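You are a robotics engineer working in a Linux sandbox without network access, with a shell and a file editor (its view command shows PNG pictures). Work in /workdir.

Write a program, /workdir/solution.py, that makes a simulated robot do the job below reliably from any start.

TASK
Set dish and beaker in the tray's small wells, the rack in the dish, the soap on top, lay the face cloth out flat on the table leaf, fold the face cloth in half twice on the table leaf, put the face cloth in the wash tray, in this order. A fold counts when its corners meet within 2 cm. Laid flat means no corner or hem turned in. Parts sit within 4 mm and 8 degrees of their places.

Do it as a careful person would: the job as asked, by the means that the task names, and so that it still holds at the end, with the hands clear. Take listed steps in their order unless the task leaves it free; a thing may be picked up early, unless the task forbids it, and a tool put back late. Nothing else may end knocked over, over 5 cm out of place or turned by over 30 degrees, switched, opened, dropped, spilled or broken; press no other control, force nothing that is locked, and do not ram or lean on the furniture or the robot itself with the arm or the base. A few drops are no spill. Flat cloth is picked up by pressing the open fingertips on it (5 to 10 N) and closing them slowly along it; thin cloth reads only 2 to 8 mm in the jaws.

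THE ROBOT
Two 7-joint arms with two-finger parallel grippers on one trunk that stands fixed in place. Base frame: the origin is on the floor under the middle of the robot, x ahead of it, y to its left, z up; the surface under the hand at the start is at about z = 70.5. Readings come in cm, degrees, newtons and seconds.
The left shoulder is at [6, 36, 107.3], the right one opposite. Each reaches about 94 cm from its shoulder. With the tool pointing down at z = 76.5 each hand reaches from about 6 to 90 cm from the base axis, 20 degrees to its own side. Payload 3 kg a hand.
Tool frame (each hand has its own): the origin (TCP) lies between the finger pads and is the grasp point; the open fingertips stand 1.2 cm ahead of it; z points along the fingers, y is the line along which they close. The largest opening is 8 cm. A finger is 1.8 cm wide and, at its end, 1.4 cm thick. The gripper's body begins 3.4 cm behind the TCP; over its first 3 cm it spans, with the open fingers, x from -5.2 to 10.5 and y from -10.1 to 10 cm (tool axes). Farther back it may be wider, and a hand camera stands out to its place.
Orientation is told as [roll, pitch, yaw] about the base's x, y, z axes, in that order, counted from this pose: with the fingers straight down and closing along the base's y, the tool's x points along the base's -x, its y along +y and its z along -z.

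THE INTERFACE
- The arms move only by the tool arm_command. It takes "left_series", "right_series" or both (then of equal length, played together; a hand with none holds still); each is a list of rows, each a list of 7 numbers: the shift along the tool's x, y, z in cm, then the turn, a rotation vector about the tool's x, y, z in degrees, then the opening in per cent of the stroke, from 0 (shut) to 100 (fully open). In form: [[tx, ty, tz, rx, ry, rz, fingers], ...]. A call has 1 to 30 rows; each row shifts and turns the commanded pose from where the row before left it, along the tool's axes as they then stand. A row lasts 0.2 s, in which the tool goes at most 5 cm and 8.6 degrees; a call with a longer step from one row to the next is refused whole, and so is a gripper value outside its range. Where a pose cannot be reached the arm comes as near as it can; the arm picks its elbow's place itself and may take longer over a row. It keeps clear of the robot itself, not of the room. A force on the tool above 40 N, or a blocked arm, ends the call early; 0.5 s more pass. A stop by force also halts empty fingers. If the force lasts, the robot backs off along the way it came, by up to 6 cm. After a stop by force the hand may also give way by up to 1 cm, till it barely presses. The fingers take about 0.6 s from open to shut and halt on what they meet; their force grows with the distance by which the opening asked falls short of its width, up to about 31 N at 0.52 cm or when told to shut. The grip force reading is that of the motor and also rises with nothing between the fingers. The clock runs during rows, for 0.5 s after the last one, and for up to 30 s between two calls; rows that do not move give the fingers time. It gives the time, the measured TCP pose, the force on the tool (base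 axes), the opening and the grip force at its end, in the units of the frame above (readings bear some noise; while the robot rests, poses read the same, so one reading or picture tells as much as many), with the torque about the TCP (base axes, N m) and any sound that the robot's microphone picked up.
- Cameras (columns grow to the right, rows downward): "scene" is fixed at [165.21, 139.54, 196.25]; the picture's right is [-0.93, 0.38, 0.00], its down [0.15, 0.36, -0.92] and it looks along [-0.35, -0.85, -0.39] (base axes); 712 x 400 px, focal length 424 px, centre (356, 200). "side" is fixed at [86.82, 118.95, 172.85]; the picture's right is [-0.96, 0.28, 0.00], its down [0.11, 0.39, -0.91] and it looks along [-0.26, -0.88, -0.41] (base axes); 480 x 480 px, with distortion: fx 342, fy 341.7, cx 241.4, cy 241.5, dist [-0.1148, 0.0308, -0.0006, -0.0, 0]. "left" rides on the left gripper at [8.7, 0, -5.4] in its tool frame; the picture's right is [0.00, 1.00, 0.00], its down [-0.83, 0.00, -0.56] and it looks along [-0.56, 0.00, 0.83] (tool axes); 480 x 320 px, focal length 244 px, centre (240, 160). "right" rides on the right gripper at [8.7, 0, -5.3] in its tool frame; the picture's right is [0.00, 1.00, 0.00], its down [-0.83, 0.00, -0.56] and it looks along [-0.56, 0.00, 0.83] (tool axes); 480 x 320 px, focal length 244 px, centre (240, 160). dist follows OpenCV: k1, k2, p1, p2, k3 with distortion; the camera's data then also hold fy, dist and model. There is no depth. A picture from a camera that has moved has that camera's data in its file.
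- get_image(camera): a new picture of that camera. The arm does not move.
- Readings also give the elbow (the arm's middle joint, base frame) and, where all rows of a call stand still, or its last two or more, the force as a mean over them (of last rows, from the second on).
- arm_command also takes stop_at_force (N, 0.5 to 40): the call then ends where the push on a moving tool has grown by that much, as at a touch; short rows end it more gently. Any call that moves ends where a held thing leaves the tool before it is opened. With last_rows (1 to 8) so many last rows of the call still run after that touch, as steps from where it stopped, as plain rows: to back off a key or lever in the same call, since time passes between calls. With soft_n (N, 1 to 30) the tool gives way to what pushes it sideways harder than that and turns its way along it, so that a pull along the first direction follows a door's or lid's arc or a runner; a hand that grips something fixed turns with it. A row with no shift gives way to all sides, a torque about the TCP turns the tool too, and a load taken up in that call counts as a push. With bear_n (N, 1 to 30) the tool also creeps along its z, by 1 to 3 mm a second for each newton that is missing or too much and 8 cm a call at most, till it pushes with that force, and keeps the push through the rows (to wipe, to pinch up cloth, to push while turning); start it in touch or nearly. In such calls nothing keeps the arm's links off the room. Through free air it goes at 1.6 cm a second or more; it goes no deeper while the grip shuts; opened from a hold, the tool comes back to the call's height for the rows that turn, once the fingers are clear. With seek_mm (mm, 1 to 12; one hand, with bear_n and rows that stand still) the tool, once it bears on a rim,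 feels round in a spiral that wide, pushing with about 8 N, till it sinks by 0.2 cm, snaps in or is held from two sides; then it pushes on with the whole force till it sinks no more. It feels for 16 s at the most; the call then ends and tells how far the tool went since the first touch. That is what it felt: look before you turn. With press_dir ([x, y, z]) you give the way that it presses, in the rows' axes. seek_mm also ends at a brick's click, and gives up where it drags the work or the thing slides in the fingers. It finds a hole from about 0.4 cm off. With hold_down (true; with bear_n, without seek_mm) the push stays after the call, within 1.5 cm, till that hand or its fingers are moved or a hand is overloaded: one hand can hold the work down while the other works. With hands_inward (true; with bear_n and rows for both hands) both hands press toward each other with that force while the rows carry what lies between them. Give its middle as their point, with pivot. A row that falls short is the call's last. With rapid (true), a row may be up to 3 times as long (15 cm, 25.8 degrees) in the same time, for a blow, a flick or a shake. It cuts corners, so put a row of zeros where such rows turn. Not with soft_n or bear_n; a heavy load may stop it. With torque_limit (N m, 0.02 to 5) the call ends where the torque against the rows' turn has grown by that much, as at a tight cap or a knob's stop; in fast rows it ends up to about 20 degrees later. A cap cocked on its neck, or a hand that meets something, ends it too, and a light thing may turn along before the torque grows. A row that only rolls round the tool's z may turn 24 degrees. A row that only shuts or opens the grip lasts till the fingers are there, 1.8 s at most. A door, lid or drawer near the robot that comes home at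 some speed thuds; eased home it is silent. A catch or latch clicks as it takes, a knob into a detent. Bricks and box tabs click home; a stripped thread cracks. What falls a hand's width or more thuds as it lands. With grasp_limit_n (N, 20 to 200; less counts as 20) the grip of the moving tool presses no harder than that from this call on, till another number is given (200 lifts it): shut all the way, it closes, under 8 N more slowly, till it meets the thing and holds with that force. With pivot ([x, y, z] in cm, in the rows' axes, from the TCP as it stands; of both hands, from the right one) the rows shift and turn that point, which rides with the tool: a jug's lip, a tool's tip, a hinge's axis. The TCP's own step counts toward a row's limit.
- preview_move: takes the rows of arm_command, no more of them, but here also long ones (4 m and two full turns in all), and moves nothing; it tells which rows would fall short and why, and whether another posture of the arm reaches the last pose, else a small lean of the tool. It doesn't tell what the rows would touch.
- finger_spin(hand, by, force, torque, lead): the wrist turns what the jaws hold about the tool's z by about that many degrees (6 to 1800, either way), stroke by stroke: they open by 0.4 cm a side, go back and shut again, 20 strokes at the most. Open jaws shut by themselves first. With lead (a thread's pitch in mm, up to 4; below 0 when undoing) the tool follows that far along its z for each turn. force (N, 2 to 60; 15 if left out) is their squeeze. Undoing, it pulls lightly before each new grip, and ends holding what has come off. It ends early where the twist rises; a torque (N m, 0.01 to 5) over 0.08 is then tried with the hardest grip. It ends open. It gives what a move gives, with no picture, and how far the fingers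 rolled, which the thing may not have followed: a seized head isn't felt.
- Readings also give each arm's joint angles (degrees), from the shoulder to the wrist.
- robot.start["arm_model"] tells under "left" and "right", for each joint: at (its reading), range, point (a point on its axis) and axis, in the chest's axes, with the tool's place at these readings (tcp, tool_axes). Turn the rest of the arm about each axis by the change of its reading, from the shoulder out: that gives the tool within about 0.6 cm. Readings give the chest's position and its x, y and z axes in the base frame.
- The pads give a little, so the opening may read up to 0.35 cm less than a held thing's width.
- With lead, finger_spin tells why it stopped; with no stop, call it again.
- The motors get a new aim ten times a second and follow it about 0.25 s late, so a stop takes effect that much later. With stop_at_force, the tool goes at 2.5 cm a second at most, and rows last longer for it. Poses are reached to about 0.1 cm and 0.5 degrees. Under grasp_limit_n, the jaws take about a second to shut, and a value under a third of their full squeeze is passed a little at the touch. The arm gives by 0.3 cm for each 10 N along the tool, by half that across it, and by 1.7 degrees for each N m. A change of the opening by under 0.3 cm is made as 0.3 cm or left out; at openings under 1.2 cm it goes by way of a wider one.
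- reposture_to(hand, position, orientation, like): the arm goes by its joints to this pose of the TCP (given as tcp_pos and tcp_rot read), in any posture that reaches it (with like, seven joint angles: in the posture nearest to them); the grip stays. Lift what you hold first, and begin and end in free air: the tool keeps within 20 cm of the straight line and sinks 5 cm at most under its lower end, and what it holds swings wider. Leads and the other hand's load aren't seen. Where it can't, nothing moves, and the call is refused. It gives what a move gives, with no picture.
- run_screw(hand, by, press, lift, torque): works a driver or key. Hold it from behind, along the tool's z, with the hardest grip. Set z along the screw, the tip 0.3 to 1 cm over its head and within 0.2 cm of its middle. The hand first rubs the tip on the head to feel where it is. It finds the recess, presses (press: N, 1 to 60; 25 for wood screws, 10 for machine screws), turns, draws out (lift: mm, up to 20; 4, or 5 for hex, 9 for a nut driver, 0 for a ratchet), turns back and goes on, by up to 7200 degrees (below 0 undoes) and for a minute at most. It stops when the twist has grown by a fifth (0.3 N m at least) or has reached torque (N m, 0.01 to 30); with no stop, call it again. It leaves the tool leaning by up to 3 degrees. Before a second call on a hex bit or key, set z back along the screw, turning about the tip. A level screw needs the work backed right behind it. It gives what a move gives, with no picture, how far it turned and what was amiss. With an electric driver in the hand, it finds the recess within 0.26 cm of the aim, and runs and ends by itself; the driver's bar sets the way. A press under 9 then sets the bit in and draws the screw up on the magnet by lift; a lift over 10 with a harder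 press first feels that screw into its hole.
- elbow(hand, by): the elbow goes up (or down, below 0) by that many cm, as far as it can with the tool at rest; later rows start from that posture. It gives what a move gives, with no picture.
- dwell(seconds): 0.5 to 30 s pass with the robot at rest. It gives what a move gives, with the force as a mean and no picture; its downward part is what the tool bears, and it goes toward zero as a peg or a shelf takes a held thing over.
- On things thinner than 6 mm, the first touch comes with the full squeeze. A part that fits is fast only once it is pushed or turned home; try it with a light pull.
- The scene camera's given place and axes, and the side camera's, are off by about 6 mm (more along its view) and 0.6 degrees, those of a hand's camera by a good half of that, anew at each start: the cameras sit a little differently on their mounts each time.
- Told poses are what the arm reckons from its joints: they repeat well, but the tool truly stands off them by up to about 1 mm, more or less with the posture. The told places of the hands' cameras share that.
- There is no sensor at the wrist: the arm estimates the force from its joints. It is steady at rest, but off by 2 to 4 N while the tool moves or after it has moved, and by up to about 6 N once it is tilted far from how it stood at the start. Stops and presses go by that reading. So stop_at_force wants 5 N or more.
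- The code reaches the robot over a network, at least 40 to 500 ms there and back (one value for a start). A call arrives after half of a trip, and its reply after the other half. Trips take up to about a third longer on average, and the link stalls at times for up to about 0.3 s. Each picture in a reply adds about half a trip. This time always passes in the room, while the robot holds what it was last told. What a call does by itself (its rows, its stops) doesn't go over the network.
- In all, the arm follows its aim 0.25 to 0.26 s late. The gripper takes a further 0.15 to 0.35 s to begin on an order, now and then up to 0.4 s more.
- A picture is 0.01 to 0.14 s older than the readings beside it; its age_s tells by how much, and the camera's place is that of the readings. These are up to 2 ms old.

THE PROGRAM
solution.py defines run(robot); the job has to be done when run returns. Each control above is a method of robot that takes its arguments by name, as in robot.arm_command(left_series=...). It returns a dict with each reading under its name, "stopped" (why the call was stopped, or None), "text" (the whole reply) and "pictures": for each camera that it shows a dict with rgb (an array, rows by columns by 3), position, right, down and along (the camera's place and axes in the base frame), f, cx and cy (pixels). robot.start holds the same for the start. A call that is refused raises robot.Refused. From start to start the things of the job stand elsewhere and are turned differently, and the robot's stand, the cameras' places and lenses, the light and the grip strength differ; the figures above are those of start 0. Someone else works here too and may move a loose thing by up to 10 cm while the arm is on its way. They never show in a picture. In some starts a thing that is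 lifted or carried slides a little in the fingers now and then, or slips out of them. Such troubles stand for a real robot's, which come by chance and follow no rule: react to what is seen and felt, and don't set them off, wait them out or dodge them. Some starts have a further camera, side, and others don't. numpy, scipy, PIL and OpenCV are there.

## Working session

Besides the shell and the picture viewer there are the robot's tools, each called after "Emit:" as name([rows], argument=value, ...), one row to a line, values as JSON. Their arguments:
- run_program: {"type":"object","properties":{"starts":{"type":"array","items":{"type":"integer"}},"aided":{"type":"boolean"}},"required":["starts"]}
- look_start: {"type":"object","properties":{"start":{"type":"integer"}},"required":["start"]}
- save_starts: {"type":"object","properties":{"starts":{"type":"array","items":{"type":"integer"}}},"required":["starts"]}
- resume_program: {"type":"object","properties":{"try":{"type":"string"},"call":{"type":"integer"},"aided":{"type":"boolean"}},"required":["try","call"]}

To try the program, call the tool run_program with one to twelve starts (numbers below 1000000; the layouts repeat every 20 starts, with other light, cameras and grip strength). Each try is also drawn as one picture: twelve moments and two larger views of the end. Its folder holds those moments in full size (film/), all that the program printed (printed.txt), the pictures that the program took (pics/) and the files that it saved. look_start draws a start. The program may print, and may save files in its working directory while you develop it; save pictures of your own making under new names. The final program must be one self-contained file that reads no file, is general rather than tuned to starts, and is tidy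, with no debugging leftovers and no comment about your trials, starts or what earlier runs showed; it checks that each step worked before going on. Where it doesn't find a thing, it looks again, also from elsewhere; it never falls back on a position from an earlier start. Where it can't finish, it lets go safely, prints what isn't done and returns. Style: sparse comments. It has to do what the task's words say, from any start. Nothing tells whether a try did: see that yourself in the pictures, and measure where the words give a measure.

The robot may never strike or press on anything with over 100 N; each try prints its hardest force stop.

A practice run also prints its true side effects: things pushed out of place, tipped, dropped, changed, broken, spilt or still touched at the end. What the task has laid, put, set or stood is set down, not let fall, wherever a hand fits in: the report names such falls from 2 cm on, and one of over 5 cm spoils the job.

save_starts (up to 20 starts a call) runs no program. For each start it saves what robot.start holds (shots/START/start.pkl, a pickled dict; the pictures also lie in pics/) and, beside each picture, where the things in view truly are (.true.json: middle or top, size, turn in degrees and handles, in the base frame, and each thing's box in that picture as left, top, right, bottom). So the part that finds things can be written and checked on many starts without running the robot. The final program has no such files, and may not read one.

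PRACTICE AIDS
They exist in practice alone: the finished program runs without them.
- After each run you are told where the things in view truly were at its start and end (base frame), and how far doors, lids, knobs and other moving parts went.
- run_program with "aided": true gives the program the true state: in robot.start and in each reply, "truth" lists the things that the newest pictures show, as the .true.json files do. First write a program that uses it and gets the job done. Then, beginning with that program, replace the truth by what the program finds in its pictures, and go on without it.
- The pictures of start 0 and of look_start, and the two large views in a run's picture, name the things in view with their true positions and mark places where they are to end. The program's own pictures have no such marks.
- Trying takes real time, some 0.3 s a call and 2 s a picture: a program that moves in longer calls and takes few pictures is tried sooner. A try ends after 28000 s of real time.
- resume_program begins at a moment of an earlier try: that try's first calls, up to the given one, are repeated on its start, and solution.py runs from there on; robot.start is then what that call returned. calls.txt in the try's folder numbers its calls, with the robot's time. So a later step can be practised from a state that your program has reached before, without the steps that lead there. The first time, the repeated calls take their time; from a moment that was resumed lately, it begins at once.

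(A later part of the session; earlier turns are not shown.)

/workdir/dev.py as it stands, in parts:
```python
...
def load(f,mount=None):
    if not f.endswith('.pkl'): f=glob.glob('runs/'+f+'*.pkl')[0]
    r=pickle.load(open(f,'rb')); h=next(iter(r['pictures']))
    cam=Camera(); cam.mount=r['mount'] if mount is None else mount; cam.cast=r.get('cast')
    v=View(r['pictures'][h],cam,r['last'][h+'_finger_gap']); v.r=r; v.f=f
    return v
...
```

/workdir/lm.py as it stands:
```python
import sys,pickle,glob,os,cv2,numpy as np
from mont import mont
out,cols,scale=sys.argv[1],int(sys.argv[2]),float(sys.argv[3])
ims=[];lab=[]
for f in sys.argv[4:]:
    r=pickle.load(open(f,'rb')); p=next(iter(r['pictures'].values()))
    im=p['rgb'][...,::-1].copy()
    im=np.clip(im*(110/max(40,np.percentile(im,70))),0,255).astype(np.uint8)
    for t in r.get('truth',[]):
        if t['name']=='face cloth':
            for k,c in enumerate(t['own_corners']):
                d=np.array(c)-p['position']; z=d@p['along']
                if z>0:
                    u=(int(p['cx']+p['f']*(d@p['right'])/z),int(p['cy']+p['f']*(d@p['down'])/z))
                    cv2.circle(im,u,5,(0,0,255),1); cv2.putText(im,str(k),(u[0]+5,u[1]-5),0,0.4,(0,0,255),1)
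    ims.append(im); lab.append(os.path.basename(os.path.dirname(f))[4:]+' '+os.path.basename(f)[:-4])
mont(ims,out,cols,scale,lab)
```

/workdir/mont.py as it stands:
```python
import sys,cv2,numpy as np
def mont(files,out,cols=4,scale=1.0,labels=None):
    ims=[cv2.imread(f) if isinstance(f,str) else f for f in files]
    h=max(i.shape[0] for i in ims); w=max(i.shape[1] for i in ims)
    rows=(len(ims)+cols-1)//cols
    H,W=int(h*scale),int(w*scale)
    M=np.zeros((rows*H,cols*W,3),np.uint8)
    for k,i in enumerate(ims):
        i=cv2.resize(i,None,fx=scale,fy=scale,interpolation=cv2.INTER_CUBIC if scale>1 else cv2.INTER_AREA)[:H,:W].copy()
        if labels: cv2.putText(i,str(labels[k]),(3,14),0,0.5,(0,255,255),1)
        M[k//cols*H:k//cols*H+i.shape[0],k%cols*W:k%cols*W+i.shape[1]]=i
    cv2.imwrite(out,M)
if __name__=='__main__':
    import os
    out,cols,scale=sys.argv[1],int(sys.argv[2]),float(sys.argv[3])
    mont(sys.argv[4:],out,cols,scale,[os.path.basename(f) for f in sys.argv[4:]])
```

View /workdir/v/a.png

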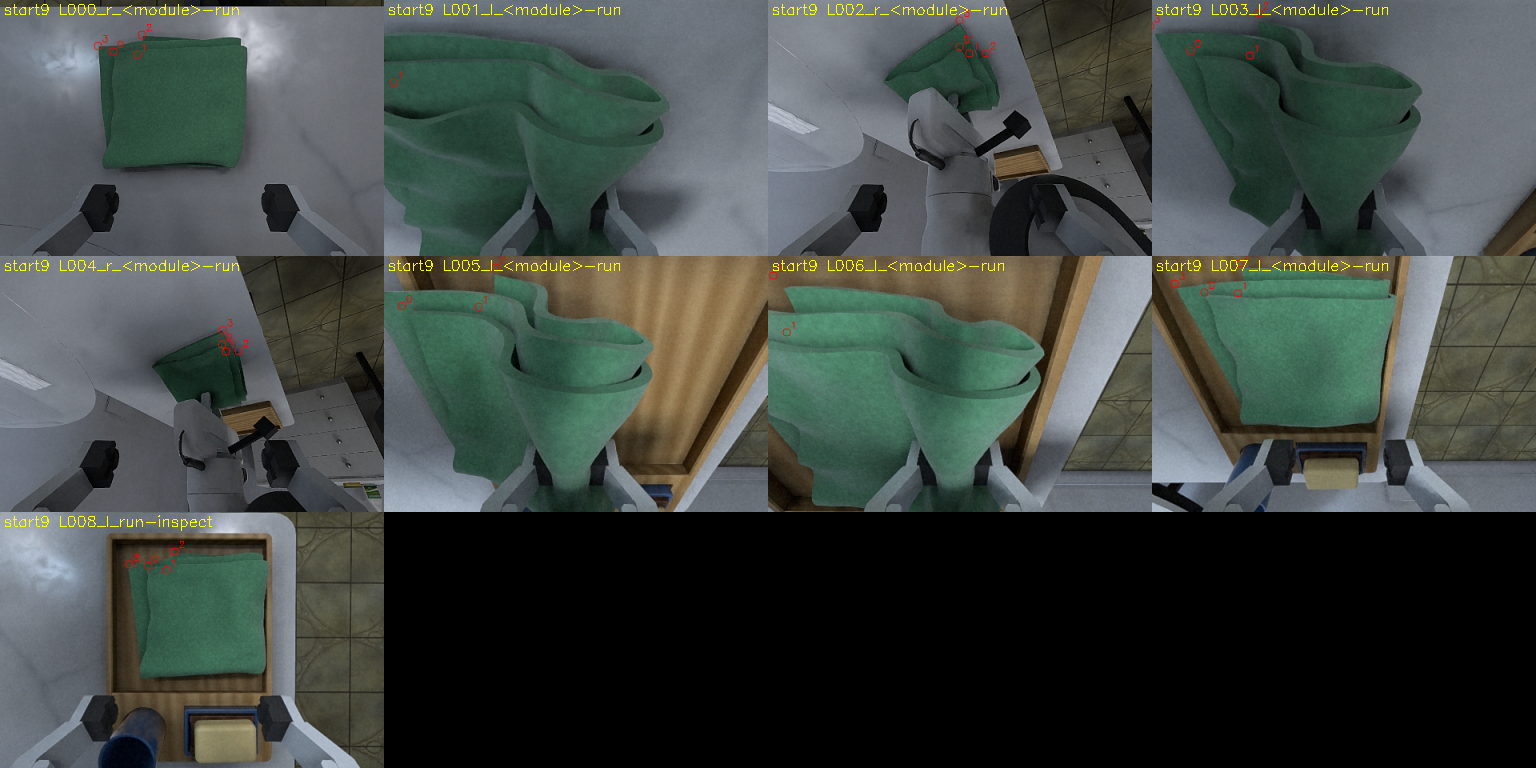

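```bash
cd /workdir
python3 - <<'E'
import json,glob,numpy as np
for s in range(20):
    T={}
    for f in glob.glob(f'shots/{s}/pics/*.true.json'):
        for t in json.load(open(f))['things']:
            k=(t['name'],tuple(np.round(t.get('centre',t.get('top',[0,0,0])),0)))
            T[k]=t
    tray=[t for t in T.values() if t['name']=='wash tray' and 'centre' in t][0]['centre']; X=tray[0]+1; Y=tray[1]-33
    o=[]
    for t in T.values():
        if t['name'] in('wash tray','soap dish','soap rack','bar of soap','beaker','face cloth','table leaf'): continue
        c=t.get('centre',t.get('top')); sz=t.get('size',[0,0,0])
        d=np.hypot(c[0]-X-13.4,c[1]-Y+13)-max(sz[:2])/2
        if d<13 and t['name']!='cotton wipe': o.append((t['name'],np.round(np.array(c)-(X,Y,70.5),0).tolist(),np.round(sz).tolist(),round(d,1)))
    print(s,X,tray[1],o)
E
ls runs/006_start4 | head -20; ls runs/003_start1 runs/004_start10 | head -40
```

```text
0 60.5 31.5 []
1 60.5 31.5 []
2 50.5 36.5 []
3 60.5 31.5 []
4 55.5 16.5 []
5 55.5 26.5 []
6 60.5 36.5 []
7 60.5 31.5 []
8 60.5 21.5 []
9 60.5 21.5 []
10 45.5 26.5 []
11 50.5 16.5 []
12 55.5 36.5 []
13 45.5 16.5 []
14 45.5 36.5 []
15 45.5 16.5 []
16 50.5 26.5 []
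17 50.5 36.5 []
18 55.5 26.5 []
19 65.5 31.5 []
L000_l_find_tray-inspect.pkl
L001_l_find_tray-inspect.pkl
L002_l_find_tray-inspect.pkl
L003_l_find_tray-inspect.pkl
L004_l_survey-inspect.pkl
L005_l_survey-inspect.pkl
L006_r_survey-inspect.pkl
L007_r_survey-inspect.pkl
L008_l_seat-pick.pkl
L009_l_seat-pick.pkl
L010_l_misfit-misfit.pkl
L011_l_sits-sits.pkl
L012_l_seat-pick.pkl
L013_l_seat-pick.pkl
L014_l_misfit-misfit.pkl
L015_l_misfit-misfit.pkl
L016_l_misfit-misfit.pkl
L017_l_misfit-misfit.pkl
L018_l_sits-sits.pkl
L019_r_shift_part-pick.pkl
runs/003_start1:
L000_left_drag0.pkl
L001_right_drag0.pkl
L002_left_drag1.pkl
L003_right_drag1.pkl
L004_left_drag2.pkl
L005_right_drag2.pkl
L006_left_drag3.pkl
L007_right_drag3.pkl
calls.txt
film
film.png
pics
printed.txt
solution.py

runs/004_start10:
L000_left_a.pkl
L001_left_b.pkl
L002_left_c.pkl
L003_left_d.pkl
L004_left_e.pkl
L005_left_f.pkl
L006_left_g.pkl
L007_left_dish.pkl
L008_left_dish2.pkl
L009_left_rack.pkl
L010_left_rack2.pkl
L011_left_soap.pkl
L012_left_soap2.pkl
L013_left_beaker.pkl
calls.txt
film
film.png
pics
printed.txt
solution.py
```

```bash
cd /workdir && python3 - <<'E'
import json,glob,numpy as np
names={}
for s in range(20):
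    for f in glob.glob(f'shots/{s}/pics/*.true.json'):
        for t in json.load(open(f))['things']: names.setdefault(t['name'],set()).add(s)
print({k:len(v) for k,v in names.items()})
for s in range(20):
    T={}
    for f in glob.glob(f'shots/{s}/pics/*.true.json'):
        for t in json.load(open(f))['things']: T[t['name']+('c' if 'centre' in t else '')]=t
    tray=T['wash trayc']['centre']; X=tray[0]+1; Y=tray[1]-33
    c=T.get('face clothc'); print(s,X,Y,(np.array(c['own_corners'])-(X,Y,70.5)).round(1).tolist(),c['top_z'])
E
python3 lm.py v/a.png 3 1.0 runs/006_start*/L005*.pkl
```

```text
{'soap dish': 20, 'soap rack': 20, 'bar of soap': 20, 'beaker': 20, 'face cloth': 20, 'table leaf': 20, 'wash tray': 20, 'cotton wipe': 15, 'small drawer': 9}
0 60.5 -1.5 [[-12.8, 20.1, 0.3], [-15.9, 9.7, 0.3], [-7.3, -5.5, 0.3], [-10.1, 19.0, 1.5]] 77.0
1 60.5 -1.5 [[-15.9, 19.7, 0.3], [-17.2, 8.4, 0.4], [-3.3, -6.5, 0.3], [-8.2, 20.3, 1.6]] 75.9
2 50.5 3.5 [[-11.0, 16.0, 0.3], [-15.6, 6.1, 0.3], [-6.0, -8.3, 0.3], [-5.5, 17.1, 2.0]] 75.9
3 60.5 -1.5 [[-14.3, 13.9, 0.3], [-16.5, 2.7, 0.5], [-6.6, -12.1, 0.3], [-14.1, 11.3, 4.4]] 77.5
4 55.5 -16.5 [[-14.2, 20.6, 0.3], [-16.4, 9.7, 0.3], [-6.3, -5.2, 0.3], [-10.7, 18.1, 5.2]] 79.3
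5 55.5 -6.5 [[-13.2, 15.1, 0.3], [-16.4, 2.9, 0.5], [-4.0, -10.6, 0.3], [-6.1, 12.7, 1.1]] 76.0
6 60.5 3.5 [[-11.0, 16.0, 0.3], [-15.6, 6.1, 0.3], [-6.0, -8.3, 0.3], [-5.5, 17.1, 2.0]] 75.9
7 60.5 -1.5 [[-11.0, 16.0, 0.3], [-15.6, 6.1, 0.3], [-6.0, -8.3, 0.3], [-5.5, 17.1, 2.0]] 75.9
8 60.5 -11.5 [[-14.1, 19.2, 0.3], [-17.9, 8.8, 0.5], [-8.2, -5.8, 0.3], [-16.2, 14.8, 4.0]] 77.3
9 60.5 -11.5 [[-13.7, 14.2, 0.3], [-16.5, 2.4, 0.4], [-6.9, -11.8, 0.3], [-4.4, 13.9, 0.4]] 76.0
10 45.5 -6.5 [[-13.7, 20.0, 0.3], [-16.5, 7.9, 0.5], [-7.6, -4.5, 0.3], [-8.7, 19.2, 2.2]] 76.1
11 50.5 -16.5 [[-11.0, 16.0, 0.3], [-15.6, 6.1, 0.3], [-6.0, -8.3, 0.3], [-5.5, 17.1, 2.0]] 75.9
12 55.5 3.5 [[-12.9, 21.0, 0.3], [-16.3, 9.2, 0.5], [-5.8, -5.4, 0.3], [-7.8, 19.4, 0.6]] 76.3
13 45.5 -16.5 [[-13.0, 19.3, 0.3], [-17.7, 9.2, 0.5], [-5.7, -5.5, 0.3], [-9.2, 19.3, 0.3]] 76.2
14 45.5 3.5 [[-15.5, 14.1, 0.3], [-17.9, 3.1, 0.4], [-3.6, -12.0, 0.3], [-10.8, 11.3, 3.2]] 76.4
15 45.5 -16.5 [[-11.2, 18.6, 0.3], [-15.6, 7.4, 0.5], [-3.1, -5.0, 0.3], [-2.8, 21.7, 3.0]] 75.3
16 50.5 -6.5 [[-15.0, 21.2, 0.3], [-17.9, 9.2, 0.5], [-4.4, -1.3, 0.3], [-11.9, 19.9, 3.1]] 76.3
17 50.5 3.5 [[-13.5, 12.2, 0.3], [-18.5, 2.6, 0.3], [-7.5, -12.9, 0.3], [-8.8, 11.9, 3.2]] 76.0
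18 55.5 -6.5 [[-15.0, 21.6, 0.3], [-17.3, 9.7, 0.3], [-6.7, -5.2, 0.3], [-3.7, 20.5, 2.9]] 75.4
19 65.5 -1.5 [[-14.3, 12.8, 0.3], [-15.6, 0.1, 0.3], [-0.9, -13.9, 0.3], [-7.3, 9.0, 1.4]] 76.0
```

View /workdir/v/a.png

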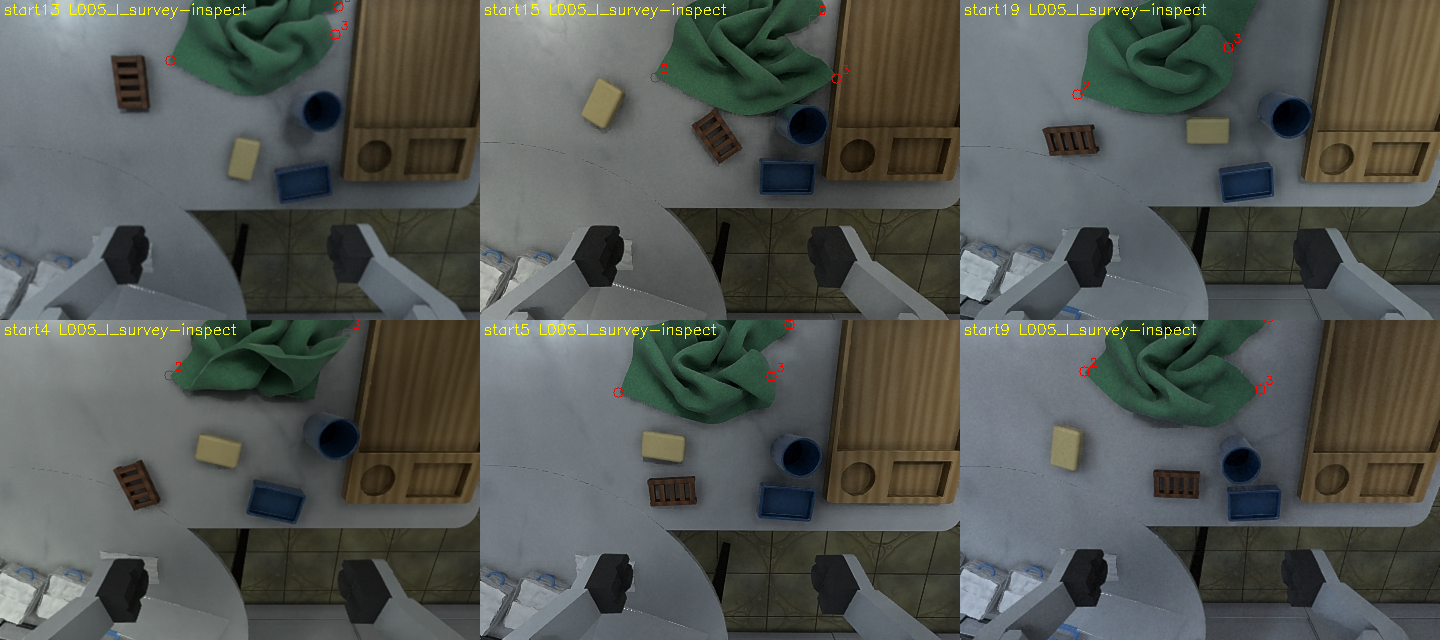

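```bash
cd /workdir && grep -v '^look' runs/007_start9/log.txt | cut -c1-230 | sed -n 12,26p; grep -v '^look' runs/008_start5/log.txt | cut -c1-230 | sed -n 12,26p; python3 lm.py v/a.png 4 0.8 runs/008_start5/L*.pkl
```

```text
err [0.12, 0.56] Corner(tip=array([57.37850439,  1.53723747]), outward=array([0.14249119, 0.98979607]), angle=82.33254167050943, blunt=np.float64(0.2930419288806834), along=np.float64(62.0))
  t273 travel-move 8  ('l', [57.12, -0.17, 74.95], [-0.1, 0.0, -98.3], [-0.1, 0.8, -0.4], 3.8) 
  t276 pinch-move 4  ('l', [57.24, 0.0, 72.68], [0.0, 0.0, -98.1], [-0.7, 1.1, 0.1], 3.8) 
  t277 pinch-grip 4 {'bear_n': 7} ('l', [57.26, -0.15, 72.02], [0.1, -0.1, -98.2], [-0.8, 1.5, 7.0], 3.8) 
  t284 pinch-grip 6 {'bear_n': 7} ('l', [57.28, -0.15, 72.02], [0.4, -0.3, -98.0], [0.3, 1.6, 8.1], 0.53) 
{'left': 0.53}
  t286 shift-move 8  ('l', [57.28, -0.1, 91.69], [0.3, -0.2, -97.9], [0.7, -0.3, -1.1], 0.49) ('r', [53.82, -21.06, 92.84], [0.0, -0.1, 85.7], [0.7, 1.1, 0.3], 0.61) 
  t288 go-move 8  ('l', [43.48, -0.53, 103.96], [-0.5, 0.2, -135.1], [0.0, -0.2, -0.6], 0.47) ('r', [43.42, -22.53, 103.99], [0.1, 0.1, 134.9], [2.4, -0.7, 0.2], 0.59) 
scene hang [([[46.5, 1.6, 75.5], [37.6, -24.6, 77.1], [45.2, -23.9, 103.6], [45.0, 0.9, 103.8]], 0.12)]
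  t290 go-move 5  ('l', [43.35, 0.5, 104.1], [0.1, -0.1, -135.1], [0.3, -0.7, -0.8], 0.47) ('r', [43.44, -23.41, 103.94], [0.2, 0.1, 134.8], [3.6, -0.1, 1.0], 0.59) 
  t292 go-move 4  ('l', [43.46, 0.98, 103.95], [0.1, -0.2, -135.1], [0.6, -1.5, -0.1], 0.48) ('r', [43.4, -24.03, 104.05], [-0.3, -0.1, 135.3], [2.8, 0.1, 1.4], 0.59) 
  t293 go-move 4  ('l', [43.37, 1.39, 104.13], [0.3, 0.2, -134.7], [0.0, -4.9, -0.3], 0.51) ('r', [43.37, -24.43, 104.05], [0.0, 0.0, 135.3], [0.6, 2.2, 0.4], 0.6) 
  t294 go-move 4  ('l', [43.34, 1.68, 103.99], [0.1, -0.2, -135.4], [-0.1, -7.6, -0.8], 0.55) ('r', [43.41, -24.68, 103.97], [-0.1, -0.1, 134.9], [0.6, 6.1, -0.7], 0.62) 
  t296 go-move 4  ('l', [43.4, 2.0, 104.03], [0.2, 0.1, -134.9], [-0.2, -7.9, -0.3], 0.55) ('r', [43.42, -25.0, 103.96], [-0.2, -0.1, 134.9], [1.2, 7.1, -0.4], 0.62) 
scene taut [([[45.8, 2.0, 75.3], [39.2, -26.2, 76.7], [45.2, -26.3, 103.6], [45.1, 2.5, 102.3]], 0.11)]
err [-0.77, -2.6] Corner(tip=array([39.57434137, -0.30449304]), outward=array([-0.92226451,  0.3865594 ]), angle=110.92383526620429, blunt=np.float64(0.1893920691495785), along=np.float64(98.5))
  t219 travel-move 8  ('l', [40.86, -3.78, 75.06], [-0.3, -0.3, -22.9], [-0.6, -3.3, 1.0], 3.82) 
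  t220 pinch-move 4  ('l', [40.84, -3.77, 72.74], [0.0, 0.1, -22.9], [-0.9, -1.1, 2.4], 3.82) 
  t221 pinch-grip 4 {'bear_n': 7} ('l', [40.87, -3.76, 72.49], [0.1, 0.0, -22.9], [0.4, -2.9, 5.2], 3.82) 
  t229 pinch-grip 6 {'bear_n': 7} ('l', [40.95, -3.75, 72.48], [-0.1, 0.1, -22.4], [0.7, -1.0, 6.8], 0.76) 
{'left': 0.76}
  t231 shift-move 8  ('l', [40.89, -3.78, 92.13], [-0.2, 0.4, -22.4], [0.3, -1.4, 0.7], 0.67) ('r', [54.54, -19.08, 92.69], [0.1, -0.1, 110.8], [-0.8, 0.9, -0.7], 0.67) 
  t235 go-move 13  ('l', [72.5, 4.45, 104.17], [0.1, -0.1, -44.9], [0.5, -2.5, 0.5], 0.67) ('r', [72.56, -17.52, 103.96], [-0.1, -0.3, 45.0], [0.9, 0.4, -0.6], 0.42) 
scene hang [([[67.2, 6.9, 85.7], [76.4, -0.2, 96.5], [71.0, -18.9, 103.8], [75.2, -9.5, 77.7]], 0.19)]
  t237 go-move 5  ('l', [72.5, 5.46, 103.98], [0.1, -0.1, -45.3], [-0.5, -2.8, -0.3], 0.67) ('r', [72.51, -18.45, 104.05], [0.0, 0.1, 45.2], [1.6, 1.1, -1.4], 0.42) 
  t238 go-move 4  ('l', [72.46, 6.01, 103.97], [0.1, 0.0, -44.8], [-0.3, -3.3, -0.1], 0.67) ('r', [72.48, -19.08, 103.99], [0.1, 0.1, 44.9], [-1.2, 1.0, -0.7], 0.42) 
  t240 go-move 4  ('l', [72.54, 6.48, 103.96], [0.1, 0.0, -45.3], [-0.7, -3.1, -0.8], 0.67) ('r', [72.54, -19.49, 104.05], [0.1, 0.1, 44.9], [-0.6, 1.3, 0.5], 0.42) 
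  t241 go-move 4  ('l', [72.5, 6.79, 104.08], [-0.3, 0.0, -44.9], [0.7, -3.8, -1.3], 0.67) ('r', [72.48, -19.71, 103.92], [0.0, -0.3, 45.1], [-0.1, 2.4, -0.9], 0.42) 
  t242 go-move 4  ('l', [72.47, 6.98, 103.9], [0.2, -0.1, -45.0], [0.2, -2.9, -0.2], 0.69) ('r', [72.46, -20.04, 104.03], [-0.3, 0.3, 44.8], [-1.7, 2.7, -0.5], 0.42) 
scene taut [([[69.2, 11.6, 85.4], [74.9, -0.2, 97.6], [70.9, -21.4, 103.9], [74.8, -10.5, 79.4]], 0.15)]
```

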